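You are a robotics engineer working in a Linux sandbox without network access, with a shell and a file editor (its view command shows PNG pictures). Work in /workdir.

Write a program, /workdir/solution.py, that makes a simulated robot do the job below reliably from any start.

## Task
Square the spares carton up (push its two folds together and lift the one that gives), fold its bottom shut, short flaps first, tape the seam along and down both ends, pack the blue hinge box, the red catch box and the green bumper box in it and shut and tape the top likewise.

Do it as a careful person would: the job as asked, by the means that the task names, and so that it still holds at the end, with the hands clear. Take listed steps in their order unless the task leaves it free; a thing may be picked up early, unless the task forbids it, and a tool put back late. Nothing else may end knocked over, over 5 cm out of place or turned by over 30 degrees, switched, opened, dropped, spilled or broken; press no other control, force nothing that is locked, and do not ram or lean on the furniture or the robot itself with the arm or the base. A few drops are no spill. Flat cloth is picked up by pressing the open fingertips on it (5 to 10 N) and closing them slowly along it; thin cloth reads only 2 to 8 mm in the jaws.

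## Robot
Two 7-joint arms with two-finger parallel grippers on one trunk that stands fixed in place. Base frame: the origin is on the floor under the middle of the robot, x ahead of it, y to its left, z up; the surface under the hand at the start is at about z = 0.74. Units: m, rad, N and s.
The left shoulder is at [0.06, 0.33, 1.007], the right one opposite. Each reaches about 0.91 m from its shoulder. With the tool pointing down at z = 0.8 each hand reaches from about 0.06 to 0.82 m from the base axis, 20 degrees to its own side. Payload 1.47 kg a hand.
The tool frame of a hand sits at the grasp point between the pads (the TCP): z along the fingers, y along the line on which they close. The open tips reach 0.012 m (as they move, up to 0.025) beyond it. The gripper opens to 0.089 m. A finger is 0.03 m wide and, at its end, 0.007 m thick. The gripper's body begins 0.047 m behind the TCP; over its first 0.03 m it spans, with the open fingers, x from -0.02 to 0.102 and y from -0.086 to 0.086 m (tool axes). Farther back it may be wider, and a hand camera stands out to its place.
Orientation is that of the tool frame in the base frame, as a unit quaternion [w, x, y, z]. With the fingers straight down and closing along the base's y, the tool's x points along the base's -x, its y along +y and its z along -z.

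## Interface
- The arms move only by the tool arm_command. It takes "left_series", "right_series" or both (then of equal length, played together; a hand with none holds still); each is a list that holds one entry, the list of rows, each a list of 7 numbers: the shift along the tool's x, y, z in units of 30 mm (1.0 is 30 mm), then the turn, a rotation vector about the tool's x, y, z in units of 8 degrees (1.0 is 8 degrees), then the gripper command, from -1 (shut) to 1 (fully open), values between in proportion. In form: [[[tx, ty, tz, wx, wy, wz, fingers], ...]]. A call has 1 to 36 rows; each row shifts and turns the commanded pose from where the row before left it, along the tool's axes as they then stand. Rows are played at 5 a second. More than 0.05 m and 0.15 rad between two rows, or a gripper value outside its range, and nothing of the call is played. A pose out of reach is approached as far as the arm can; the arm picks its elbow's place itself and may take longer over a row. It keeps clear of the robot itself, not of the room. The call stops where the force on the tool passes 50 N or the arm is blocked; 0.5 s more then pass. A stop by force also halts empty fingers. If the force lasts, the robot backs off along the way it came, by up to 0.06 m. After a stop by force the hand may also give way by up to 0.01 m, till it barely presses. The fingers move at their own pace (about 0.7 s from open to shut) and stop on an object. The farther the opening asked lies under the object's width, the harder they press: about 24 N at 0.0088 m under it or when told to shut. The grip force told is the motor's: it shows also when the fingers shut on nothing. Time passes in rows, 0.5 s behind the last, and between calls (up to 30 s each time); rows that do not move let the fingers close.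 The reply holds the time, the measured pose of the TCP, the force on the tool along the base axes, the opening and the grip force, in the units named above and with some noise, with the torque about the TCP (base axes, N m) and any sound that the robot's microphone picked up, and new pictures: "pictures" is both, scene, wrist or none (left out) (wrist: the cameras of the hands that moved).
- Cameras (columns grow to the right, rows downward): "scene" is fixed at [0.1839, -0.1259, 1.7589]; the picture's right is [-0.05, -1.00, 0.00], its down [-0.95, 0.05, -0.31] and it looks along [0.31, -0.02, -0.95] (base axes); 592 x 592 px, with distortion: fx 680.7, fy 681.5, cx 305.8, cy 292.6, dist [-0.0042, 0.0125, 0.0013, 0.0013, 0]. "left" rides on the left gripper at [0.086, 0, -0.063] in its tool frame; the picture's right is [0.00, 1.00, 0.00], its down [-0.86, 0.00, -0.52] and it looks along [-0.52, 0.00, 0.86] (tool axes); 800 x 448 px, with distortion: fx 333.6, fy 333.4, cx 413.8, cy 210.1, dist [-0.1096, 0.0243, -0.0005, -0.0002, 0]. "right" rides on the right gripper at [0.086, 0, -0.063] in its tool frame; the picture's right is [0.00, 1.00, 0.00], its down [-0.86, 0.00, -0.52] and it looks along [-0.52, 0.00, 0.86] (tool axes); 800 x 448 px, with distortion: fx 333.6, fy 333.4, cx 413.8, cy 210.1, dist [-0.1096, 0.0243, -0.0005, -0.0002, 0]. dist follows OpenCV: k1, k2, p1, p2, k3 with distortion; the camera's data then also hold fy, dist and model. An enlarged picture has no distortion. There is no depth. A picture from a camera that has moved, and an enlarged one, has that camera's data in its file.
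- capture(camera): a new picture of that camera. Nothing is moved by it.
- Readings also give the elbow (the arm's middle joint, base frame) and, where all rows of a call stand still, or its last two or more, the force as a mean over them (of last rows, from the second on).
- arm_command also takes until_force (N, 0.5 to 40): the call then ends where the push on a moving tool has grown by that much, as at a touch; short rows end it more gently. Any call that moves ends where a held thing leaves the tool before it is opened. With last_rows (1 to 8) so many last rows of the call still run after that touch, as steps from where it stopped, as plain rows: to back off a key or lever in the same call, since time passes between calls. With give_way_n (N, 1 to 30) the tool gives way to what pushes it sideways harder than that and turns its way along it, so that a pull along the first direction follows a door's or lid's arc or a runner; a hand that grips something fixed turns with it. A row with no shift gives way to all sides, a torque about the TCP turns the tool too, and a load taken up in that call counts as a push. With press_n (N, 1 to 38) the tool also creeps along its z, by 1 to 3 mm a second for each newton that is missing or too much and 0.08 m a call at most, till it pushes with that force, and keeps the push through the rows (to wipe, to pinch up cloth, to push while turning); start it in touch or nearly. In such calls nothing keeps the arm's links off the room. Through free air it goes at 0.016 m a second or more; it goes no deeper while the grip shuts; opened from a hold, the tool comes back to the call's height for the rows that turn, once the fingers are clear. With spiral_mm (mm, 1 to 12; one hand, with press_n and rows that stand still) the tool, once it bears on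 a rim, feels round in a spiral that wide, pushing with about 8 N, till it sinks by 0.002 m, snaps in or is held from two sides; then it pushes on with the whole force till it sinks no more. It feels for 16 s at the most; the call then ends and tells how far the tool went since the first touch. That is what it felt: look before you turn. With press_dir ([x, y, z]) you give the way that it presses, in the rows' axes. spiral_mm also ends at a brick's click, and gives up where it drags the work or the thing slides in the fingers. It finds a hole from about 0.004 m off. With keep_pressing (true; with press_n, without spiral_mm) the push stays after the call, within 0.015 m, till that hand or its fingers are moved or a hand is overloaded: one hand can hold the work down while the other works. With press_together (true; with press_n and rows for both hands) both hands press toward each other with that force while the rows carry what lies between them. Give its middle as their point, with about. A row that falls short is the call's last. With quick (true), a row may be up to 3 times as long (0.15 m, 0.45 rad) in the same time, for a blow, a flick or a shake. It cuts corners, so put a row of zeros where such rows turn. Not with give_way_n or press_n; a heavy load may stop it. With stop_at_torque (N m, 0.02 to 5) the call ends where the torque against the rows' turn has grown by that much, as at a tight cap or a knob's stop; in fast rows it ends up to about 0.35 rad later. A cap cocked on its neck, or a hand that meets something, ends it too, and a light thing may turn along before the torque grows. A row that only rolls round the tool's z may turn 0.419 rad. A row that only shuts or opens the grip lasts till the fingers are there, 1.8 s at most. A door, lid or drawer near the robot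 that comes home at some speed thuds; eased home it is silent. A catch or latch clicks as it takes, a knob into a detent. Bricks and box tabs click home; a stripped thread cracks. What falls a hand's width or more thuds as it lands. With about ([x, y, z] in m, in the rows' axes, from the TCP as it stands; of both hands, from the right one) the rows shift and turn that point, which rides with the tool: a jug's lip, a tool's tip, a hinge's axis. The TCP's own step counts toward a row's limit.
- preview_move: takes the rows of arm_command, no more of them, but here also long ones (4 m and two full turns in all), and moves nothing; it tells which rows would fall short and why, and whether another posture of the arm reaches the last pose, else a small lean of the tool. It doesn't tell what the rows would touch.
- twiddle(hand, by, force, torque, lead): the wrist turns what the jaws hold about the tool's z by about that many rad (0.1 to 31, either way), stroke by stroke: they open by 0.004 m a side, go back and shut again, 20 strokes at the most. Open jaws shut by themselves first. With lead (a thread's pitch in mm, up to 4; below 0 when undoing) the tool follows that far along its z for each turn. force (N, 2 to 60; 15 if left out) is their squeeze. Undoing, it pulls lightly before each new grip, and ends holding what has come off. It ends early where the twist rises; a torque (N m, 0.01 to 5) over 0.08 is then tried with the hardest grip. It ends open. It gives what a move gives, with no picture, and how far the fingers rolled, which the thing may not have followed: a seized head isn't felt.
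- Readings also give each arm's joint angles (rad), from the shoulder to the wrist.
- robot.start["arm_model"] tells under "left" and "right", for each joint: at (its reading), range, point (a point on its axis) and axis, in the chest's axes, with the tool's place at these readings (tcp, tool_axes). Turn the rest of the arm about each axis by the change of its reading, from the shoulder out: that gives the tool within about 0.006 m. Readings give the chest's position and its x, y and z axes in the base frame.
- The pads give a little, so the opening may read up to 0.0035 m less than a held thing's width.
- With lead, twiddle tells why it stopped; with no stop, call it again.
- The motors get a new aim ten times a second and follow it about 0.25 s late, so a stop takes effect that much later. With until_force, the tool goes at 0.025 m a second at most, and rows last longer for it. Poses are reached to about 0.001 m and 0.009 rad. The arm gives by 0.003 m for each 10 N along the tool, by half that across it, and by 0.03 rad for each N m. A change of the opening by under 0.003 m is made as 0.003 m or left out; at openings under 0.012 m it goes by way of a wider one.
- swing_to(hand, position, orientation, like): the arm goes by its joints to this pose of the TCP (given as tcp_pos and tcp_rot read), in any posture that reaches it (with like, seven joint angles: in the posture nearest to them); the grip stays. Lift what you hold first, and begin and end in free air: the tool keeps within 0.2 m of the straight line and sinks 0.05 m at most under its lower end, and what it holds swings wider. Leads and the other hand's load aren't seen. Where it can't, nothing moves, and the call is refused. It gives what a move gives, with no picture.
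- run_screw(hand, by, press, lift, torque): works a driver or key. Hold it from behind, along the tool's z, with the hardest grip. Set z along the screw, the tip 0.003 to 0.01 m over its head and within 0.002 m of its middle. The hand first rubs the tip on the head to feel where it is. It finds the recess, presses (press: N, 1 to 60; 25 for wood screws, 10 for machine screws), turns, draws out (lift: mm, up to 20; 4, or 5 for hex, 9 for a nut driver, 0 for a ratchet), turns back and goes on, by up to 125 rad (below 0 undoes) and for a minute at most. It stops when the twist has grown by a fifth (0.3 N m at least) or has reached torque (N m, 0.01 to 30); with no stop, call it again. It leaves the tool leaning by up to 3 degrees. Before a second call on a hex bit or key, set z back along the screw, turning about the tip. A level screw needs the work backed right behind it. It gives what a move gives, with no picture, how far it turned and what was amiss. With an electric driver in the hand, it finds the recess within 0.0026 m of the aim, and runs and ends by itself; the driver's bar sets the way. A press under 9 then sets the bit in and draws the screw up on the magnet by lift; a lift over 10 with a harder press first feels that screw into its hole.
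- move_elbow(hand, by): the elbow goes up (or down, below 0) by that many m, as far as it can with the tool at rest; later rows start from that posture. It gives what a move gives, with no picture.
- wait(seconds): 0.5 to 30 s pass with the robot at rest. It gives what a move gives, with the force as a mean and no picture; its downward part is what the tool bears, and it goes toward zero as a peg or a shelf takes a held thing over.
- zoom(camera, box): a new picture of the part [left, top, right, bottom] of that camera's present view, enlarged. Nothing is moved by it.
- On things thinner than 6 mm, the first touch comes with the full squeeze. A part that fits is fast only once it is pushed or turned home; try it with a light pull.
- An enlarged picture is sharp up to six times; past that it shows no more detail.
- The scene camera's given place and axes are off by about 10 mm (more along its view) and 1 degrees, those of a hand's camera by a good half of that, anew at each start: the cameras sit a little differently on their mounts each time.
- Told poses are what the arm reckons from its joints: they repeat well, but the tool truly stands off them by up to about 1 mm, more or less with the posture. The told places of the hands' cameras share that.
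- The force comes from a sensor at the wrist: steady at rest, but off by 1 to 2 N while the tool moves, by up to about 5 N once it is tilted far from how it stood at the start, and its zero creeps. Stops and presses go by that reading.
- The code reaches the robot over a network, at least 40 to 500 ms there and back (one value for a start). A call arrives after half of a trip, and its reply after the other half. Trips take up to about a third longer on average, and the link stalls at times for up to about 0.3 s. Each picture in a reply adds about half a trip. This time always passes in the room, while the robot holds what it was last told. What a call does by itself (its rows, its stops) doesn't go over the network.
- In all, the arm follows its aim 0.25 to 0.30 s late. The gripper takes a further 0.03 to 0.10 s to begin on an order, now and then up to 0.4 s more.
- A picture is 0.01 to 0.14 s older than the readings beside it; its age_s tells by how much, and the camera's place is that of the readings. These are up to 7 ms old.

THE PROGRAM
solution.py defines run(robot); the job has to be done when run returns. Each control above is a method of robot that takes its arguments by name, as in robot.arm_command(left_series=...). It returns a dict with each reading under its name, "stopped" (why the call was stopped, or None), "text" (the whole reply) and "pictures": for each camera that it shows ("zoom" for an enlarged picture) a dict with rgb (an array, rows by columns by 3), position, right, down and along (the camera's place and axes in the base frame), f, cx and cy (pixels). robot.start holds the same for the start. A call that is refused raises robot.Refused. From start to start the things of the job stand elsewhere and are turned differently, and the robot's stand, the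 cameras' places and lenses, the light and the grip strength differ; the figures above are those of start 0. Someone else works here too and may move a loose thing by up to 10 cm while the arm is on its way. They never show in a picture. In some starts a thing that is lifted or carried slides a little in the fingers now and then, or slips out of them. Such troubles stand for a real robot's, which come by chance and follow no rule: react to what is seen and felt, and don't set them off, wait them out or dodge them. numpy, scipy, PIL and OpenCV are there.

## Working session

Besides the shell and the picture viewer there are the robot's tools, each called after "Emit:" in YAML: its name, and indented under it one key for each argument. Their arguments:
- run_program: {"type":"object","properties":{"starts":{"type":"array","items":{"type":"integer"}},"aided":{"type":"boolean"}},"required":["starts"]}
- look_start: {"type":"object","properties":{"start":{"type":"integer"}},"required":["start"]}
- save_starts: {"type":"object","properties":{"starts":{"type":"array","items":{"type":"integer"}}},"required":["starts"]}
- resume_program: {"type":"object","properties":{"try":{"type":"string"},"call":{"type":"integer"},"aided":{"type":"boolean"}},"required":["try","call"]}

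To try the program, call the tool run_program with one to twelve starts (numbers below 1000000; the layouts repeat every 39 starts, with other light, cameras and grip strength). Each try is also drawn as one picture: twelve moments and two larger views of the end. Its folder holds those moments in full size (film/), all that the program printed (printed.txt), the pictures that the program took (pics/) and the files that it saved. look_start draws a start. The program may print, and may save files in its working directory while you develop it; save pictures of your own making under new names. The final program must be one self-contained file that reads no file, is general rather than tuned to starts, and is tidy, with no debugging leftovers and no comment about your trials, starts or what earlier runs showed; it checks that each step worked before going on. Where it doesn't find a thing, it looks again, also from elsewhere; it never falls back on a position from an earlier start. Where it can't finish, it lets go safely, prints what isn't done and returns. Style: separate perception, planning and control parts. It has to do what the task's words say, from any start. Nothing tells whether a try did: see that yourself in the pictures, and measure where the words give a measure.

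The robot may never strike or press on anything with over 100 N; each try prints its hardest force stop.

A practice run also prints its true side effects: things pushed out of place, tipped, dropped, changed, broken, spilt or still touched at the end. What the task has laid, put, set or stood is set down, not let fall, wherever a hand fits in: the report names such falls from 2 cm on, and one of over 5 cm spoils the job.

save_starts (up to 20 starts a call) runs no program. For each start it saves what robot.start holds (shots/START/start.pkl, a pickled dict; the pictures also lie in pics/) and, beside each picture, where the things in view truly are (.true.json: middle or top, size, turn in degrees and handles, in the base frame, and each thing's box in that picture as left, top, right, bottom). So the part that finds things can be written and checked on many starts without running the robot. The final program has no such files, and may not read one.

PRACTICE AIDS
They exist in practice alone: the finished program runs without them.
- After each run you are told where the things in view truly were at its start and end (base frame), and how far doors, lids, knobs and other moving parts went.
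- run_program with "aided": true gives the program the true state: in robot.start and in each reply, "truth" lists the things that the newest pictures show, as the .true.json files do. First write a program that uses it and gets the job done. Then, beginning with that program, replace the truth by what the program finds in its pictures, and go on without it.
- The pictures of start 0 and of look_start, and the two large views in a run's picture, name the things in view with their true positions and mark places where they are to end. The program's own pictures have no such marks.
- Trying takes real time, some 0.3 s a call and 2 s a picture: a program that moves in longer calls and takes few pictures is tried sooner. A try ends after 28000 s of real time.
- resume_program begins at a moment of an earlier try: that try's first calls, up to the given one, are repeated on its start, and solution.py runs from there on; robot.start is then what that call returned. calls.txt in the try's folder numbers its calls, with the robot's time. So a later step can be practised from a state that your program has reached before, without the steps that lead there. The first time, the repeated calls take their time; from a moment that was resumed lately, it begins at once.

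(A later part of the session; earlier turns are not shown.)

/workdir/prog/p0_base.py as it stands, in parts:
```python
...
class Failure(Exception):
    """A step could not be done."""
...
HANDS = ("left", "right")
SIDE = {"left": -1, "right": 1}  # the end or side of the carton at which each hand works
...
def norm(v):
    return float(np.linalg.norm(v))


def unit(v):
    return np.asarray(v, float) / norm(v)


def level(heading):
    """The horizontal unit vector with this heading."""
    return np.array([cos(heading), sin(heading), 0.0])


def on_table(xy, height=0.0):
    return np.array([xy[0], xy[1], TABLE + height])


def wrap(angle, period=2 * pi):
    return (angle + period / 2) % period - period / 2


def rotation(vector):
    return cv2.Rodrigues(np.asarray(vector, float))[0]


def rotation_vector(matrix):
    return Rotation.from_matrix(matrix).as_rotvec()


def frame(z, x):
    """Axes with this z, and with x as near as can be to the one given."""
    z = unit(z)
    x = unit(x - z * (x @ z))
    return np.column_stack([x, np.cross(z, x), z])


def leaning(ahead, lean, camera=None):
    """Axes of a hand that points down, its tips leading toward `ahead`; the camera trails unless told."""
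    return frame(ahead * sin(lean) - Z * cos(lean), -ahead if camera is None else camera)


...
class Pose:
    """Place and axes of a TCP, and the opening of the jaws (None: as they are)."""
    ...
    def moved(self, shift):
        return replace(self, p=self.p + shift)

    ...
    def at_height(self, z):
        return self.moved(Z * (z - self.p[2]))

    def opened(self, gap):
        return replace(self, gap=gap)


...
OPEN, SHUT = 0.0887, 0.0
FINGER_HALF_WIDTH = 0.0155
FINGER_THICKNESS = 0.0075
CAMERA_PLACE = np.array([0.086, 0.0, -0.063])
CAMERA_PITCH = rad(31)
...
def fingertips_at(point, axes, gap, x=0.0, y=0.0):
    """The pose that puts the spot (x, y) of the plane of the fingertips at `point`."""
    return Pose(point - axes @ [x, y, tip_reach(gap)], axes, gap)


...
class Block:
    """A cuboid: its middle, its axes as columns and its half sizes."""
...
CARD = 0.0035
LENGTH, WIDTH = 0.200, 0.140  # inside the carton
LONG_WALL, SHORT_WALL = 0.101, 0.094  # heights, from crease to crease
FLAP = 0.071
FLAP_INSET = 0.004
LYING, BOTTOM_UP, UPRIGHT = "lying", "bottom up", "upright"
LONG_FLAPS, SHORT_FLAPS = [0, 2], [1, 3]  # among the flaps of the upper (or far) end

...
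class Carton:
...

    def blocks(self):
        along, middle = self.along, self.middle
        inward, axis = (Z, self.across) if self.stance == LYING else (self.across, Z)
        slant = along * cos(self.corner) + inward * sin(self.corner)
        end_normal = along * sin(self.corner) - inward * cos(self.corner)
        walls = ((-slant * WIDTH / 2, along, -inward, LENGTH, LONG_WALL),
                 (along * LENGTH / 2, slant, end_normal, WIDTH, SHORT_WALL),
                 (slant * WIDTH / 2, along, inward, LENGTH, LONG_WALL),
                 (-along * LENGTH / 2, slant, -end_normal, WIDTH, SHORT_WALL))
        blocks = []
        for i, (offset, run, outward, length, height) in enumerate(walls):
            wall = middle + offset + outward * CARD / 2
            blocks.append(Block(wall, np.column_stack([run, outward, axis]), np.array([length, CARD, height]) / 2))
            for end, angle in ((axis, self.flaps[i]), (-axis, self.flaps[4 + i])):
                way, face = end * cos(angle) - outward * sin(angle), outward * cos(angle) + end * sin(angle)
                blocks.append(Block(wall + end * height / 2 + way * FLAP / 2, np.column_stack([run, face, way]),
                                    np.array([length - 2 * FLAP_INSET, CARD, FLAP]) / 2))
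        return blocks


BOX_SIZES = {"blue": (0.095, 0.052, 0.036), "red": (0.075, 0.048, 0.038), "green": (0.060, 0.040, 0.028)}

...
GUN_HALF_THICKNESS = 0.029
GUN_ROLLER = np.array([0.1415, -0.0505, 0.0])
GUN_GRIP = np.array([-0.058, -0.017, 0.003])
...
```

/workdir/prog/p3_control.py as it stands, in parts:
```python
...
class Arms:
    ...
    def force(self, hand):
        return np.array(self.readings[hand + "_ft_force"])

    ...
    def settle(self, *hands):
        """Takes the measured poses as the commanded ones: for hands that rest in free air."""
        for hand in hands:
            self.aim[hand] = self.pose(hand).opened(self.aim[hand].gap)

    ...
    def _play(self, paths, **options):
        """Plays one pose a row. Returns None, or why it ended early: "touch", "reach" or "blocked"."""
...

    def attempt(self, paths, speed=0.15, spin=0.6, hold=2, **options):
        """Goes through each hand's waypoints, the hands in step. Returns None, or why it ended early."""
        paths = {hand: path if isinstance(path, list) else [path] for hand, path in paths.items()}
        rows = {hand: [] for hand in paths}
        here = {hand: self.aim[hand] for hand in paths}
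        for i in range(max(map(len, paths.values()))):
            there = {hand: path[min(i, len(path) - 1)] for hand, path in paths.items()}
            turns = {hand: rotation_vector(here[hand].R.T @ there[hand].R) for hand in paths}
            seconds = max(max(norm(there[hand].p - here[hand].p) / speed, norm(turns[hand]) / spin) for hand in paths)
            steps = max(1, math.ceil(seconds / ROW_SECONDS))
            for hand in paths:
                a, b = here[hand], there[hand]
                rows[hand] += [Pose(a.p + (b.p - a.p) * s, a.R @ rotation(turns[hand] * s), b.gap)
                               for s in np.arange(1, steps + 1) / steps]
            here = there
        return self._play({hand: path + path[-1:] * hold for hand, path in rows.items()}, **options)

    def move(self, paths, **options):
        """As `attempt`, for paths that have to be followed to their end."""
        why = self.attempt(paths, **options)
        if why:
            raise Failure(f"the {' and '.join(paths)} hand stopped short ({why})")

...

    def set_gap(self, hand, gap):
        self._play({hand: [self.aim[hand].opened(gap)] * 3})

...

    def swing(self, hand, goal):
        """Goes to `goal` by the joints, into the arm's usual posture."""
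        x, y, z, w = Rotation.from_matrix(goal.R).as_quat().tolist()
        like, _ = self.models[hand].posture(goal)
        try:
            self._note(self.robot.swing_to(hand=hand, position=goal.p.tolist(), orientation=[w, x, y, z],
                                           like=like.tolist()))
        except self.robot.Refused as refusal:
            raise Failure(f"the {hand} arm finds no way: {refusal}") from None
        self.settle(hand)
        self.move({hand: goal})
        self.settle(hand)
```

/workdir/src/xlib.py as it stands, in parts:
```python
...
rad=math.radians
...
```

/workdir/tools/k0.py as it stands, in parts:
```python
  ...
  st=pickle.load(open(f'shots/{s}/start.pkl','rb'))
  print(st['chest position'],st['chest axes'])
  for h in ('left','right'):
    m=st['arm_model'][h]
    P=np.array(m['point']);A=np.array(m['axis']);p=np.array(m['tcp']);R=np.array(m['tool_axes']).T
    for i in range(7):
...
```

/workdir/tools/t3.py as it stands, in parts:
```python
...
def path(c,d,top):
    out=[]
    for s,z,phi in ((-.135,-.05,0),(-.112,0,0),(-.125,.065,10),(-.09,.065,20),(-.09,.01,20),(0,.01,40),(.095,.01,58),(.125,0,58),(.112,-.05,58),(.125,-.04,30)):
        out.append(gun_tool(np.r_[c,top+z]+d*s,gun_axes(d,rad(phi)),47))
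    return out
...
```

View /workdir/start0/pics/000_scene.png

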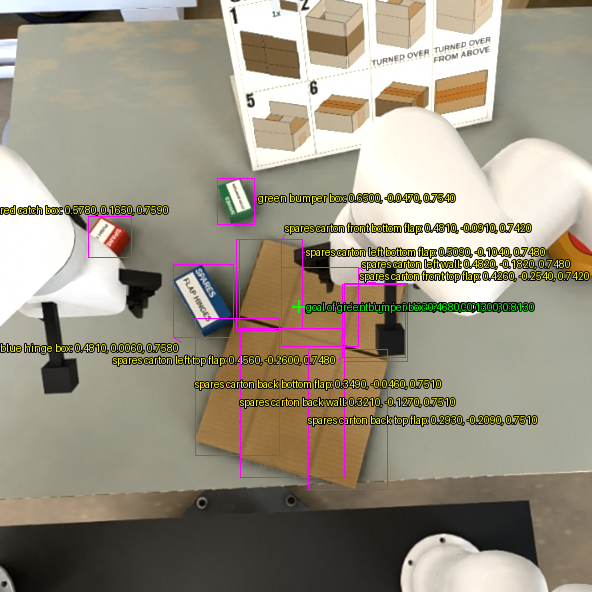

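```bash
cd /workdir; for f in exp/e3.py exp/e8.py exp/e9.py exp/c1.py; do echo "#### $f"; cat $f; done; ls runs | tail -40 | tr '\n' ' '; python3 - <<'E'
import json,glob
t=json.load(open('shots/0/pics/000_right.true.json'))
print([x['name'] for x in t['things']])
for i in (1,2):
  for n in ('scene','right','left'):
    t=json.load(open(f'shots/{i}/pics/000_{n}.true.json'))
    print(i,n,[x['name'].replace('spares carton','sc') for x in t['things']])
t=json.load(open(f'shots/1/pics/000_scene.true.json'))
for x in t['things']:
    if 'flap' not in x['name']: print(x)
E
```

```text
#### exp/e3.py
def go(b):
    b.B=np.c_[ex,ey,Z]; b.grip={'left':g,'right':g}
    # lean the left hand well back
    b.go(left=L(-0.103,0.0,0)[:1]+(None,),v=.05)
    def LL(t): 
        R=lean(ex,rad(t)); return (o+ex*-0.102+Z*.001-R@np.array([0.015,0,tip])-ex*.03*math.cos(rad(t)),R,g)
    b.go(left=[LL(t) for t in (10,20,30,45,60)],v=.05,hold=2); b.st(); snap(b,o+ex*.07+Z*.05)
    def C(a,s=0.12):
        a=rad(a); return Rr(0.1+s*math.cos(a)+.0035*math.sin(a),0.0035+s*math.sin(a)-0.0035*math.cos(a),max(8,math.degrees(a)-80))
    for amax in (100,120,140):
        b.go(right=[C(a) for a in range(70,amax+1,10)],v=.06,hold=2); b.st(amax); snap(b,o+ex*.07+Z*.05)
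        b.go(right=[C(a) for a in range(amax,39,-10)],v=.06,hold=2); b.st(); snap(b,o+ex*.07+Z*.05)
#### exp/e8.py
def go(b):
    c=np.array([.4302,-.192,.9137]); d=rot(Z,rad(-131.5))@X; en=np.cross(Z,d); b.B=np.c_[d,en,Z]
    H=inhand(b)
    T=lambda s,z,phi,w=0:gun_at(H,c+d*s+Z*z+en*w,gun_axes(d,rad(phi)))
    def st(t):
        b.st(t,['right'])
        if b.last['right_finger_gap']<.01: raise SystemExit
    b.go(right=[T(-.075,.025,0),T(-.075,.007,0)],v=.05,hold=2); st('on')
    p,R=b.meas('left'); b.go(left=[(p+Z*.02,None,1),(p+Z*.03-en*.15,None,1),(p+Z*.06-en*.15+Y*.15+X*.05,None,1)],v=.15)
    for s,phi in ((-.055,5),(-.035,10),(-.015,20),(.005,30),(.025,40),(.045,50),(.065,60),(.085,65)):
        b.go(right=T(s,.006,phi),v=.04,w=.3,hold=2); st(s)
    inhand(b)
    m=-en*math.cos(rad(60))-d*math.sin(rad(60)); R=lean(-m,rad(20))
    L=lambda z,g=.088:(c-d*.05+Z*(z+.005)-R[:,2]*tipd(g),R,gcmd(g))
    travel(b,left=L(.06)); b.go(left=[L(.01),L(-.014)],v=.05,hold=2); b.st(); snap(b,c,.18)
    for a in (0,30,60,90):
        b.go(right=T(.098+.010*math.sin(rad(a)),-.003+.011*math.cos(rad(a)),70),v=.03,hold=3); st(a)
    for z in (-.015,-.03,-.045,-.06):
        b.go(right=T(.107,z,70),v=.03,hold=3); st(z)
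    for phi in (60,50,45,40,35):
        b.go(right=T(.116,-.06,phi),v=.03,w=.2,hold=3); st(phi)
#### exp/e9.py
def go(b):
    c=np.array([.436,-.1865,.9137]); d=rot(Z,rad(-130))@X; en=np.cross(Z,d); b.B=np.c_[d,en,Z]
    b.grip['right']=-1.
    H=inhand(b)
    T=lambda s,z,phi,w=0:gun_at(H,c+d*s+Z*z+en*w,gun_axes(d,rad(phi)))
    def st(t):
        b.st(t,['right'])
        if b.last['right_finger_gap']<.01: raise SystemExit
    for s,z,phi in ((.135,-.05,35),(.135,-.04,20),(.127,-.04,20),(.122,-.04,20),(.118,-.04,20),(.114,-.04,20),(.118,-.048,20),(.135,-.04,20),(.135,-.02,5),(.128,-.02,5),(.122,-.02,5),(.118,-.02,5),(.16,-.02,5),(.19,-.02,5),(.22,-.02,5)):
        b.go(right=T(s,z,phi),v=.03,w=.2,hold=2); st((s,z,phi))
    snap(b,c,.18)
#### exp/c1.py
ex=rot(Z,rad(-78))@X; ey=np.cross(Z,ex); o=np.array([0.59,-0.112,0.74])
g=gcmd(0.05); tip=0.0232
def pose(d,x,z,t=0):   # the fingers' tip edge on side d stands at x,z
    R=lean(d,rad(t)); return (o+ex*x+Z*z-R@np.array([-0.015,0,tip]),R,g)
def tipxz(b,h):
    p,R=b.meas(h); q=p+R@np.array([-0.015,0,tip])-o; return "%.1f,%.1f"%(q@ex*1000,q[2]*1000)
L=lambda x,z,t=0:pose(ex,x,z,t); Rr=lambda x,z,t=0:pose(-ex,x,z,t)
003_start1 004_start1 005_start9 006_start1 007_start1 008_start1 009_start1 010_start1 011_start1 012_start9 013_start9 014_start9 015_start9 016_start9 017_start1 018_start1 019_start1 020_start1 021_start1 022_start1 023_start1 024_start1 025_start1 026_start1 027_start1 028_start1 029_start1 030_start1 031_start1 032_start1 033_start1 034_start1 035_start1 036_start1 037_start1 038_start0 ['blue hinge box', 'spares carton inside', 'red catch box', 'green bumper box', 'spares carton left top flap', 'spares carton front top flap', 'spares carton left wall', 'spares carton back top flap', 'spares carton back wall',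 'spares carton left bottom flap', 'spares carton back bottom flap', 'spares carton front bottom flap']
1 scene ['sc', 'blue hinge box', 'sc inside', 'red catch box', 'green bumper box', 'sc back bottom flap', 'sc front bottom flap', 'sc left bottom flap', 'sc back wall', 'sc left wall', 'sc left top flap', 'sc back top flap', 'sc front top flap']
1 right ['sc', 'blue hinge box', 'sc inside', 'red catch box', 'green bumper box', 'sc back bottom flap', 'sc front bottom flap', 'sc left bottom flap', 'sc back wall', 'sc left wall', 'sc left top flap', 'sc back top flap', 'sc front top flap']
1 left ['sc', 'blue hinge box', 'sc inside', 'red catch box', 'green bumper box', 'sc back bottom flap', 'sc front bottom flap', 'sc left bottom flap', 'sc back wall', 'sc left wall', 'sc left top flap', 'sc back top flap', 'sc front top flap']
2 scene ['sc', 'blue hinge box', 'sc inside', 'red catch box', 'green bumper box', 'sc back wall', 'sc back top flap', 'sc back bottom flap', 'sc right bottom flap', 'sc front top flap', 'sc left wall', 'sc left top flap', 'sc front bottom flap', 'sc left bottom flap']
2 right ['sc', 'blue hinge box', 'sc inside', 'red catch box', 'green bumper box', 'sc back wall', 'sc back top flap', 'sc back bottom flap', 'sc right bottom flap', 'sc front top flap', 'sc left wall', 'sc left top flap', 'sc front bottom flap', 'sc left bottom flap']
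2 left ['sc', 'blue hinge box', 'sc inside', 'red catch box', 'green bumper box', 'sc back wall', 'sc back top flap', 'sc back bottom flap', 'sc right bottom flap', 'sc front top flap', 'sc left wall', 'sc left top flap', 'sc front bottom flap', 'sc left bottom flap']
{'name': 'spares carton', 'centre': [0.59, -0.112, 0.742], 'size': [0.2, 0.101, 0.004], 'yaw': -78.0, 'tilt': 0, 'foot_top_z': [0.74, 0.743]}
{'name': 'blue hinge box', 'centre': [0.642, 0.242, 0.758], 'size': [0.095, 0.052, 0.036], 'yaw': -125.0, 'tilt': 0, 'foot_top_z': [0.74, 0.776], 'box': [72, 217, 128, 278]}
{'name': 'spares carton inside', 'top': [0.546, -0.121, 0.813], 'size': [0.188, 0.128], 'yaw': -78.0}
{'name': 'red catch box', 'centre': [0.759, 0.272, 0.759], 'size': [0.075, 0.048, 0.038], 'yaw': 149.0, 'tilt': 0, 'foot_top_z': [0.74, 0.778], 'box': [82, 164, 135, 212]}
{'name': 'green bumper box', 'centre': [0.694, 0.061, 0.754], 'size': [0.06, 0.04, 0.028], 'yaw': 129.0, 'tilt': 0, 'foot_top_z': [0.74, 0.768], 'box': [183, 233, 222, 267]}
{'name': 'spares carton back wall', 'centre': [0.618, -0.249, 0.751], 'moves': 'turns', 'axis': [-0.98, -0.2, 0.0], 'pivot': [0.639, -0.347, 0.749], 'now': 178.0, 'shut_open': [90.0, 0.0], 'box': [292, 305, 408, 373]}
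{'name': 'spares carton left wall', 'centre': [0.584, -0.083, 0.748], 'moves': 'turns', 'axis': [-0.98, -0.2, 0.0], 'pivot': [0.598, -0.151, 0.749], 'now': 2.0, 'shut_open': [90.0, 0.0], 'box': [214, 301, 297, 360]}
```

```bash
cd /workdir
python3 - <<'E'
import json,glob,numpy as np,cv2
L=[]
for i in range(39):
    T={}
    for n in ('scene','left','right'):
        for x in json.load(open(f'shots/{i}/pics/000_{n}.true.json'))['things']: T[x['name']]=x
    ins=T['spares carton inside']; y=np.radians(ins['yaw']); ex=np.array([np.cos(y),np.sin(y)]); ey=np.array([-ex[1],ex[0]])
    xy=np.array(ins['top'][:2])+.045*ey
    L.append(dict(i=i,xy=xy,yaw=ins['yaw'],T=T))
    o=f"{i} mid {np.round(xy+.07*ex,2)} {(ins['yaw']+20)%360-380:.0f}"
    for n in ('blue hinge box','red catch box','green bumper box','red tape gun'):
        t=T.get(n); o+=(" %s(%.2f,%.2f,%d)"%(n[:1] if 'gun' not in n else 'G',*t['centre'][:2],t['yaw']) if t else ' -')
    print(o,[ (k,T[k]['centre'][:2]) for k in T if 'carton' not in k and 'box' not in k and 'gun' not in k])
import pickle; pickle.dump(L,open('out/layouts.pkl','wb'))
E
```

```text
0 mid [ 0.39 -0.15] -199 b(0.48,0.01,-152) r(0.58,0.17,147) g(0.65,-0.05,19) - []
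1 mid [ 0.6  -0.18] -78 b(0.64,0.24,-125) r(0.76,0.27,149) g(0.69,0.06,129) - []
2 mid [ 0.5  -0.28] -137 b(0.64,0.03,-37) r(0.71,0.14,-170) g(0.51,0.07,-41) - []
3 mid [ 0.61 -0.06] -78 b(0.47,0.18,81) r(0.74,0.27,-170) g(0.80,0.10,-101) - []
4 mid [ 0.59 -0.28] -123 b(0.53,0.10,-135) r(0.61,-0.03,26) g(0.82,0.02,15) - []
5 mid [ 0.58 -0.16] -104 b(0.66,0.10,-59) r(0.77,0.17,117) g(0.65,0.21,-99) - []
6 mid [ 0.52 -0.25] -98 b(0.59,0.01,-94) r(0.45,0.08,-25) g(0.74,0.12,-127) - []
7 mid [ 0.63 -0.13] -97 b(0.51,0.12,103) r(0.80,0.01,106) g(0.70,0.16,-70) G(0.60,-0.51,21) []
8 mid [ 0.64 -0.24] -94 b(0.46,0.01,-164) r(0.71,0.21,-61) g(0.65,0.02,-41) G(0.61,-0.50,25) [('leaflet', [0.955, -0.239])]
9 mid [ 0.48 -0.21] -103 b(0.66,-0.01,171) r(0.55,0.23,161) g(0.72,-0.15,-158) G(0.52,-0.53,12) []
10 mid [ 0.6  -0.24] -102 b(0.64,0.02,95) r(0.72,0.21,-50) g(0.75,0.11,-43) G(0.61,-0.58,31) [('leaflet', [0.924, -0.122])]
11 mid [ 0.6  -0.14] -88 b(0.65,0.10,-27) r(0.80,0.14,10) g(0.72,0.22,-153) G(0.58,-0.48,26) [('leaflet', [0.93, -0.255])]
12 mid [ 0.65 -0.12] -82 b(0.47,0.20,-88) r(0.68,0.20,-43) g(0.56,0.11,95) - []
13 mid [ 0.64 -0.21] -113 b(0.67,0.04,-25) r(0.61,0.17,-28) g(0.79,0.05,-27) - []
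14 mid [ 0.56 -0.16] -156 b(0.53,0.20,134) r(0.61,0.05,-87) g(0.78,-0.01,-101) - []
15 mid [ 0.6 -0.2] -89 b(0.48,0.12,172) r(0.69,0.21,-3) g(0.74,0.08,-48) - []
16 mid [ 0.54 -0.21] -142 b(0.60,0.08,-69) r(0.68,0.33,-179) g(0.77,0.17,120) G(0.70,-0.50,19) [('leaflet', [0.898, -0.126])]
17 mid [ 0.57 -0.17] -199 b(0.62,0.10,-114) r(0.77,0.07,128) g(0.83,-0.12,106) - []
18 mid [ 0.52 -0.18] -101 b(0.55,0.15,10) r(0.41,0.05,179) g(0.68,0.09,163) G(0.56,-0.45,22) []
19 mid [ 0.6  -0.15] -34 b(0.55,0.15,-118) r(0.80,-0.01,-126) g(0.61,0.31,-145) - []
20 mid [ 0.63 -0.22] -133 b(0.73,0.09,-43) r(0.61,0.21,163) g(0.89,0.27,23) - []
21 mid [ 0.62 -0.21] -69 b(0.42,0.08,115) r(0.55,0.15,-173) g(0.74,0.08,-73) - []
22 mid [ 0.44 -0.18] -121 b(0.61,0.08,80) r(0.45,0.21,40) g(0.75,0.15,47) - [('leaflet', [0.854, -0.229])]
23 mid [ 0.62 -0.28] -127 b(0.50,-0.03,48) r(0.84,0.10,9) g(0.66,-0.02,123) - []
24 mid [ 0.51 -0.18] -103 b(0.71,0.09,5) r(0.61,0.21,10) g(0.57,0.09,32) G(0.63,-0.46,35) []
25 mid [ 0.54 -0.05] -97 b(0.59,0.20,-20) r(0.73,0.32,60) g(0.83,0.20,-33) G(0.58,-0.49,10) []
26 mid [ 0.52 -0.17] -101 b(0.58,0.09,2) r(0.74,0.23,-49) g(0.79,0.04,76) G(0.61,-0.55,35) []
27 mid [ 0.61 -0.13] -98 b(0.56,0.10,-161) r(0.86,0.17,128) g(0.70,0.10,-158) G(0.61,-0.41,13) []
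28 mid [ 0.52 -0.15] -91 b(0.57,0.11,-75) r(0.76,0.25,18) g(0.75,0.14,77) G(0.57,-0.51,15) [('leaflet', [0.858, -0.235])]
29 mid [0.57 0.15] -175 b(0.91,0.24,82) r(0.84,0.02,-176) g(0.86,-0.10,-96) - []
30 mid [ 0.6 -0.2] -89 b(0.47,0.21,175) r(0.44,0.04,87) g(0.71,0.06,-119) G(0.57,-0.56,9) [('leaflet', [0.856, -0.255])]
31 mid [ 0.59 -0.23] -147 b(0.82,0.03,-56) r(0.69,0.08,-120) g(0.82,0.18,-146) - []
32 mid [ 0.55 -0.23] -66 b(0.60,0.04,-24) r(0.74,0.13,-100) g(0.46,0.14,-145) G(0.57,-0.56,22) []
33 mid [ 0.55 -0.16] -78 b(0.71,0.01,94) r(0.56,0.15,74) g(0.70,0.19,-149) - []
34 mid [ 0.6  -0.09] -195 b(0.64,0.27,-43) r(0.72,0.12,-11) g(0.57,0.10,5) - []
35 mid [ 0.54 -0.13] -149 b(0.57,0.09,87) r(0.66,0.27,-153) g(0.66,0.15,-126) - []
36 mid [ 0.43 -0.07] -140 b(0.67,0.14,-5) r(0.59,0.27,-119) g(0.70,0.02,-83) - []
37 mid [ 0.53 -0.2 ] -127 b(0.65,0.11,-29) r(0.49,0.07,-25) g(0.82,0.14,-94) G(0.60,-0.43,-7) [('leaflet', [0.909, -0.165])]
38 mid [ 0.49 -0.18] -189 b(0.53,0.05,-76) r(0.76,0.19,103) g(0.68,0.07,123) G(0.60,-0.50,28) []
```

```bash
cd /workdir; python3 - <<'E'
s=open('prog/p0_base.py').read()
old=s[s.index("    def blocks(self):\n        along, middle"):s.index("BOX_SIZES =")]
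new='''    def walls(self):
        """The four walls, with axes that run round the carton, outward and toward its upper end."""
        along = self.along
        inward, axis = (Z, self.across) if self.stance == LYING else (self.across, Z)
        slant = along * cos(self.corner) + inward * sin(self.corner)
        end = along * sin(self.corner) - inward * cos(self.corner)
        return [Block(self.middle + offset + outward * CARD / 2, np.column_stack([run, outward, axis]),
                      np.array([length, CARD, height]) / 2)
                for offset, run, outward, length, height in ((-slant * WIDTH / 2, along, -inward, LENGTH, LONG_WALL),
                                                             (along * LENGTH / 2, slant, end, WIDTH, SHORT_WALL),
                                                             (slant * WIDTH / 2, along, inward, LENGTH, LONG_WALL),
                                                             (-along * LENGTH / 2, slant, -end, WIDTH, SHORT_WALL))]

    def blocks(self):
        walls = self.walls()
        return walls + [flap_of(wall, angle, end) for end, angles in ((1, self.flaps[:4]), (-1, self.flaps[4:]))
                        for wall, angle in zip(walls, angles)]


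def flap_of(wall, angle, end=1):
    """The flap at one end of a wall, with axes along its crease, out of its face and toward its free edge."""
    run, outward, axis = wall.axes.T
    way, face = end * axis * cos(angle) - outward * sin(angle), outward * cos(angle) + end * axis * sin(angle)
    return Block(wall.middle + end * axis * wall.half[2] + way * FLAP / 2, np.column_stack([run, face, way]),
                 np.array([wall.half[0] - FLAP_INSET, CARD / 2, FLAP / 2]))


'''
s=s.replace(old,new)
s=s.replace('''LONG_FLAPS, SHORT_FLAPS = [0, 2], [1, 3]  # among the flaps of the upper (or far) end''','''LONG_FLAPS, SHORT_FLAPS = {"left": 0, "right": 2}, {"left": 3, "right": 1}  # the walls, by the hand that folds them''')
open('prog/p0_base.py','w').write(s)
E
cat > prog/p2_planning.py <<'E'


# ======================================================================================
# Planning: the arms' kinematics
# ======================================================================================

USUAL_POSTURE = np.array([0.0, 0.3, 0.0, 1.6, 0.0, 1.2, 0.0])


class ArmModel:
    """Tells which poses an arm reaches, and which way round its wrist has to turn to get there."""

    def __init__(self, start, hand):
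        data = start["arm_model"][hand]
        origin, chest = np.array(start["chest position"]), np.array(start["chest axes"])
        self.zero = np.array(data["at"])
        self.low, self.high = np.array(data["range"]).T
        self.points = origin + np.array(data["point"]) @ chest
        self.axes = np.array([unit(axis) for axis in data["axis"]]) @ chest
        x, _, z = np.array(data["tool_axes"]) @ chest
        self.tool = Pose(origin + np.array(data["tcp"]) @ chest, frame(z, x))
        self.shoulder = self.points[0]

    def chain(self, joints):
        """The tool's pose, and a point on each joint's axis and that axis."""
        turn, shift = np.eye(3), np.zeros(3)
        points, axes = np.empty((7, 3)), np.empty((7, 3))
        for i, angle in enumerate(joints - self.zero):
            points[i], axes[i] = turn @ self.points[i] + shift, turn @ self.axes[i]
            step = rotation(axes[i] * angle)
            turn, shift = step @ turn, step @ (shift - points[i]) + points[i]
        return Pose(turn @ self.tool.p + shift, turn @ self.tool.R), points, axes

    def solve(self, goal, joints, rounds=50):
        """The joint angles for `goal` that are found from `joints`, elbow high, and the error that is left."""
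        for i in range(rounds):
            tool, points, axes = self.chain(joints)
            error = np.r_[goal.p - tool.p, 0.3 * rotation_vector(goal.R @ tool.R.T)]
            jacobian = np.vstack([np.cross(axes, tool.p - points).T, 0.3 * axes.T])
            inverse = jacobian.T @ np.linalg.inv(jacobian @ jacobian.T + 1e-4 * np.eye(6))
            step = inverse @ error * min(1.0, 0.1 / (norm(error) + 1e-9))
            if i < 0.7 * rounds:
                wish = np.maximum(0, self.low + 0.4 - joints) - np.maximum(0, joints - self.high + 0.4)
                wish[:3] += 0.5 * np.cross(axes[:3], points[3] - points[:3])[:, 2]
                step += wish - inverse @ jacobian @ wish
            joints = np.clip(joints + step * min(1.0, 0.4 / (abs(step).max() + 1e-9)), self.low, self.high)
        return joints, norm(error)

    def posture(self, goal, near=USUAL_POSTURE):
        """The best joint angles for `goal` near the given ones, and the error that is left."""
        def cost(solution):
            joints, error = solution
            leeway = min(0.3, (joints - self.low).min(), (self.high - joints).min())
            return 1000 * error + abs(joints - near) @ [1, 1, 1, 1, 0.7, 0.5, 0.2] - 5 * leeway
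        return min((self.solve(goal, np.r_[near[:4], np.clip(near[4] + roll, -3, 3), near[5], twist])
                    for roll in (0, 1.5, -1.5) for twist in (-2, 0, 2)), key=cost)

    def reaches(self, goal, leeway=0.025):
        """Whether `goal` is in reach, with some length of arm and some turn of the joints to spare."""
        joints, error = self.posture(goal.moved(unit(goal.p - self.shoulder) * leeway))
        return error < 1e-3 and min((joints - self.low).min(), (self.high - joints).min()) > 0.15

    def transit(self, joints, start, goal):
        """Rows along the straight line to `goal`, turned as the joints would turn the tool."""
        change = self.posture(goal, joints)[0] - joints
        count = 2
        while True:
            shares = np.arange(1, count) / count
            rows = [Pose(start.p + (goal.p - start.p) * s, self.chain(joints + change * s)[0].R, goal.gap)
                    for s in shares] + [goal]
            turns = [norm(rotation_vector(a.R.T @ b.R)) for a, b in zip([start] + rows, rows)]
            if norm(goal.p - start.p) / count < 0.045 and max(turns) < 0.14:
                return rows
            if count > 100:
                return None
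            count += 1 + count // 6


# ======================================================================================
# Planning: where the work is done, and where to look from
# ======================================================================================

# Both arms reach all they need, the run of the tape gun included, with the carton at these places.
WORK_HEADING = rad(-125)
WORK_SPOT = np.array([0.47, -0.15])
FLAT_SPOT = np.array([0.54, -0.043])
FLAT_CORNER = rad(2)
LOOK_BEARING = {"left": rad(75), "right": rad(-60)}


def look_pose(target, bearing, out, up):
    """The pose whose camera, `out` from the target toward `bearing` and `up` above it, has it clear of the fingers."""
    axes = leaning(-level(bearing), math.atan2(out, up) - CAMERA_PITCH + rad(6))
    return Pose(target + level(bearing) * out + Z * up - axes @ CAMERA_PLACE, axes, OPEN)


def looks_at(target, turn=0.0, out=0.27, up=0.33):
    """Poses for both hands to look at something from either side; `turn` brings them round toward the robot."""
    return {hand: look_pose(target, LOOK_BEARING[hand] - SIDE[hand] * turn, out, up) for hand in HANDS}


def overviews(ahead):
    """Poses from which the two cameras see the table from above, `ahead` of the robot."""
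    return {hand: look_pose(on_table([ahead, y]), 0.0, 0.0, 0.48) for hand, y in (("left", 0.18), ("right", -0.33))}


# ======================================================================================
# Planning: the carton
# ======================================================================================

SQUEEZE_GAP, CLAMP_GAP, STRADDLE_GAP = 0.05, 0.06, 0.06


def drag_path(carton, goal):
    """Each hand's waypoints for sliding the flat carton to `goal` under its shut fingertips."""
    turn = wrap(goal.heading - carton.heading)
    skew = -pi / 2 - turn / 2 - carton.heading  # keeps the hands side by side all the way
    spread = 1 / max(abs(cos(skew)) / 0.14, abs(sin(skew)) / 0.10)
    stages = [(carton.middle, carton.heading)]
    stages += [(goal.middle, carton.heading + turn * s) for s in np.linspace(0, 1, 2 + int(abs(turn) / rad(10)))]
    paths = {}
    for hand in HANDS:
        axes = leaning(level(SIDE[hand] * rad(25)), rad(22), level(-SIDE[hand] * rad(20)))
        paths[hand] = [fingertips_at(middle + level(heading + skew) * SIDE[hand] * spread + Z * 0.012, axes, SHUT)
                       for middle, heading in stages]
    return paths


def at_fold(carton, hand, lean, distance=0.0):
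    """The hand behind its fold of the lying carton, the heels of its fingertips on the table.

    The lean sets how high the leading edges of the fingertips are.
    """
    inward = -SIDE[hand] * carton.along
    fold = on_table(carton.xy) - inward * (LENGTH / 2 + (WIDTH if hand == "right" else 0.0))
    edge = fold - inward * distance + Z * 2 * FINGER_HALF_WIDTH * sin(lean)
    return fingertips_at(edge, leaning(inward, lean), SQUEEZE_GAP, x=-FINGER_HALF_WIDTH)


def lifted_fold(carton, corner):
    """Where the fold that gives is when the carton has opened to the angle `corner`."""
    return on_table(carton.xy, CARD) + carton.along * (LENGTH / 2 + WIDTH * cos(corner)) + Z * WIDTH * sin(corner)


def lift_path(carton, touching, squeeze, corners):
    """Each hand's waypoints, from the poses where they touch the folds; `squeeze` eases as the carton opens."""
    paths = {hand: [] for hand in HANDS}
    for corner in corners:
        share = np.interp(corner, np.radians([4, 7, 10, 15, 25, 40]), [1.0, 0.9, 0.73, 0.45, 0.23, 0.08])
        below_fold = np.interp(corner, np.radians([25, 50]), [0.0, 0.012])
        rise = lifted_fold(carton, corner) - lifted_fold(carton, FLAT_CORNER) - Z * below_fold
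        paths["left"].append(touching["left"].moved(carton.along * squeeze * share))
        paths["right"].append(touching["right"].moved(rise - carton.along * squeeze * share))
    return paths


def straddle(carton, corner, pressing):
    """The right hand astride the lifted fold: one finger behind the end wall, the other over the upper wall."""
    lean = rad(22)
    axes = leaning(-carton.along, lean, carton.across)
    depth = STRADDLE_GAP * sin(lean) + pressing
    tip = (lifted_fold(carton, corner) + (carton.along + Z) * CARD
           - Z * depth - carton.along * depth * min(math.tan(lean), 1 / math.tan(corner)))
    return fingertips_at(tip, axes, STRADDLE_GAP, y=math.copysign(STRADDLE_GAP / 2, axes[:, 1] @ carton.along))


def clamp(middle, heading, roll, spread=0.0):
    """Both hands with their fingertips on the end walls, or `spread` away; they turn the carton by `roll`."""
    up = Z * cos(roll) + level(heading + pi / 2) * sin(roll)
    poses = {}
    for hand in HANDS:
        outward = SIDE[hand] * level(heading)
        axes = frame(-outward * cos(rad(35)) - up * sin(rad(35)), -up)
        poses[hand] = fingertips_at(middle + outward * (LENGTH / 2 + CARD + spread), axes, CLAMP_GAP,
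                                    x=-FINGER_HALF_WIDTH)
    return poses


def on_flap(wall, angle, radius, axes):
    """Shut fingertips on the outer face of a wall's upper flap, `radius` from the crease."""
    flap = flap_of(wall, angle)
    _, face, way = flap.axes.T
    clear = CARD / 2 + FINGER_HALF_WIDTH * abs(face @ axes[:, 0]) + FINGER_THICKNESS * abs(face @ axes[:, 1])
    return fingertips_at(flap.middle + way * (radius - FLAP / 2) + face * clear, axes, SHUT)


def on_short_flaps(carton, angle):
    walls = {hand: carton.walls()[i] for hand, i in SHORT_FLAPS.items()}
    return {hand: on_flap(wall, angle, 0.052, leaning(-wall.axes[:, 1], rad(20))) for hand, wall in walls.items()}


def on_long_flaps(carton, angle):
    """The fingertips creep toward the creases as the flaps go down, which leaves the seam free for the gun."""
    radius = np.interp(angle, np.radians([50, 90]), [0.05, 0.022])
    walls = {hand: carton.walls()[i] for hand, i in LONG_FLAPS.items()}
    return {hand: on_flap(wall, angle, radius, leaning(-wall.axes[:, 1], rad(40), -carton.along))
            for hand, wall in walls.items()}


def together(stages):
    """Each hand's path through a list of poses for both."""
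    return {hand: [stage[hand] for stage in stages] for hand in stages[0]}


def shifted(poses, shift):
    return {hand: pose.moved(shift) for hand, pose in poses.items()}


# ======================================================================================
# Planning: the tape gun
# ======================================================================================

# The hand in the gun's axes. It leans so that the handle rests against its body and the gun cannot droop.
GUN_HOLD = Pose(GUN_GRIP, leaning(X, rad(47), X))


def gun_grasp(gun, hold=GUN_HOLD):
    axes = rotation(Z * gun.heading)
    return Pose(on_table(gun.xy, GUN_HALF_THICKNESS) + axes @ hold.p, axes @ hold.R)


def taping_pose(carton, hold, along, up, tilt, across=0.0):
    """The hand's pose with the roller `along` the seam and `up` from its middle; the handle leads by `tilt`."""
    nose = -Z * cos(tilt) - carton.along * sin(tilt)
    axes = frame(carton.across, nose)
    roller = carton.top + carton.along * along + carton.across * across + Z * up
    return Pose(roller + axes @ (hold.p - GUN_ROLLER), axes @ hold.R)


# ======================================================================================
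# Planning: the boxes
# ======================================================================================

GRIP_DEPTH = 0.013
PACKING_LEAN = rad(10)  # keeps the camera clear of the carton's side
FINGER_ROOM = 0.008
# Where each box goes along the carton, and how far the hand rolls to keep its knuckles off the end wall.
PACKING = {"blue": (-0.067, rad(26)), "red": (0.069, rad(-26)), "green": (0.002, 0.0)}


@dataclass(frozen=True)
class Grasp:
    """A way to take a box: the hand, the turn of its camera from the box's length, and its lean."""
    hand: str
    turn: float
    lean: float

    def width(self, box):
        return box.size[1 if abs(sin(self.turn)) < 0.5 else 0]

    def pose(self, box):
        ahead = level(box.heading + self.turn)
        tips = on_table(box.xy, box.size[2] - GRIP_DEPTH)
        pose = fingertips_at(tips, leaning(ahead, self.lean, ahead), self.width(box))
        return pose.opened(min(self.width(box) + 2 * FINGER_ROOM, OPEN))


def distance_to_box(point, box):
    offset = abs(rotation(Z * box.heading)[:2, :2].T @ (point[:2] - box.xy))
    return norm(np.maximum(offset - np.array(box.size[:2]) / 2, 0))


def finger_clearance(grasp, box, others):
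    """How near the open fingers come to the other boxes."""
    pose = grasp.pose(box)
    ahead = level(box.heading + grasp.turn)
    corners = [on_table(box.xy) + pose.R[:, 1] * side * (pose.gap / 2 + 0.02) + ahead * x
               for side in (-1, 1) for x in (FINGER_HALF_WIDTH, 0.0, -FINGER_HALF_WIDTH - 0.03 * sin(grasp.lean))]
    return min((distance_to_box(corner, other) for corner in corners for other in others), default=1.0)


def packing_pose(carton, grasp, box):
    """The hand's pose when the box that it holds meets the carton's floor."""
    along, roll = PACKING[box.colour]
    placed = replace(box, xy=carton.xy + carton.along[:2] * along, heading=carton.heading + pi / 2 - grasp.turn)
    pose = grasp.pose(placed).moved(Z * 2 * CARD - carton.across * 0.004)
    edge = on_table(placed.xy, 2 * CARD) + carton.along * math.copysign(box.size[1] / 2, roll)
    turn = rotation(carton.across * roll)
    return Pose(edge + turn @ (pose.p - edge), turn @ pose.R)


def splaying_pose(carton):
    """The hand in the open carton, its knuckles just above the creases of the long flaps."""
    return Pose(carton.top - Z * 0.033, leaning(carton.along, 0.0))
E
python3 - <<'E'
s=open('/workdir/prog/p3_control.py').read()
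old=s[s.index("    def set_gap"):s.index("    def swing")]
new='''    def push(self, ways, force, most, give=0.0006, free=None):
        """Advances each hand along its way, in short steps, until it pushes with `force`.

        `give` is about how far a hand yields for each newton, and `free` what it felt before it touched.
        Tells whether they all came to push within the distance `most`.
        """
        free = free or {hand: self.force(hand) for hand in ways}
        start = dict(self.aim)
        while True:
            missing = {hand: force + (self.force(hand) - free[hand]) @ way for hand, way in ways.items()}
            if max(missing.values()) < 0.1 * force:
                return True
            if any((self.aim[hand].p - start[hand].p) @ way > most for hand, way in ways.items()):
                return False
            self.move({hand: self.aim[hand].moved(way * np.clip(missing[hand] * give, 0.0, 0.006))
                       for hand, way in ways.items()}, speed=0.03)

    def set_gap(self, hand, gap):
        self._play({hand: [self.aim[hand].opened(gap)] * 3})

    def rise(self, hands, height):
        """Lifts those of the hands that are lower straight up to `height`."""
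        low = {hand: self.aim[hand].at_height(height) for hand in hands if self.aim[hand].p[2] < height - 0.005}
        if low:
            self.move(low, speed=0.2, hold=0)

    def travel(self, goals):
        """Goes straight through free air, each wrist turning the way round that its joints allow."""
        paths = {hand: self.models[hand].transit(self.joints(hand), self.aim[hand], goal)
                 for hand, goal in goals.items()}
        why = "reach"
        if all(paths.values()):
            count = max(map(len, paths.values()))
            why = self._play({hand: path + path[-1:] * (count + 2 - len(path)) for hand, path in paths.items()})
        if why == "blocked":
            raise Failure("a hand met something on its way")
        for hand, goal in goals.items():
            if why:
                self.swing(hand, goal)
            self.settle(hand)

    def go_over(self, goals, height):
        """Rises to `height`, and travels at no less to above the goals."""
        self.rise(goals, height)
        self.travel({hand: goal.at_height(max(goal.p[2], height)) for hand, goal in goals.items()})

'''
s=s.replace(old,new).replace("hold=2, **options","hold=1, **options")
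open('/workdir/prog/p3_control.py','w').write(s)
E
```

```text
(no output)
```

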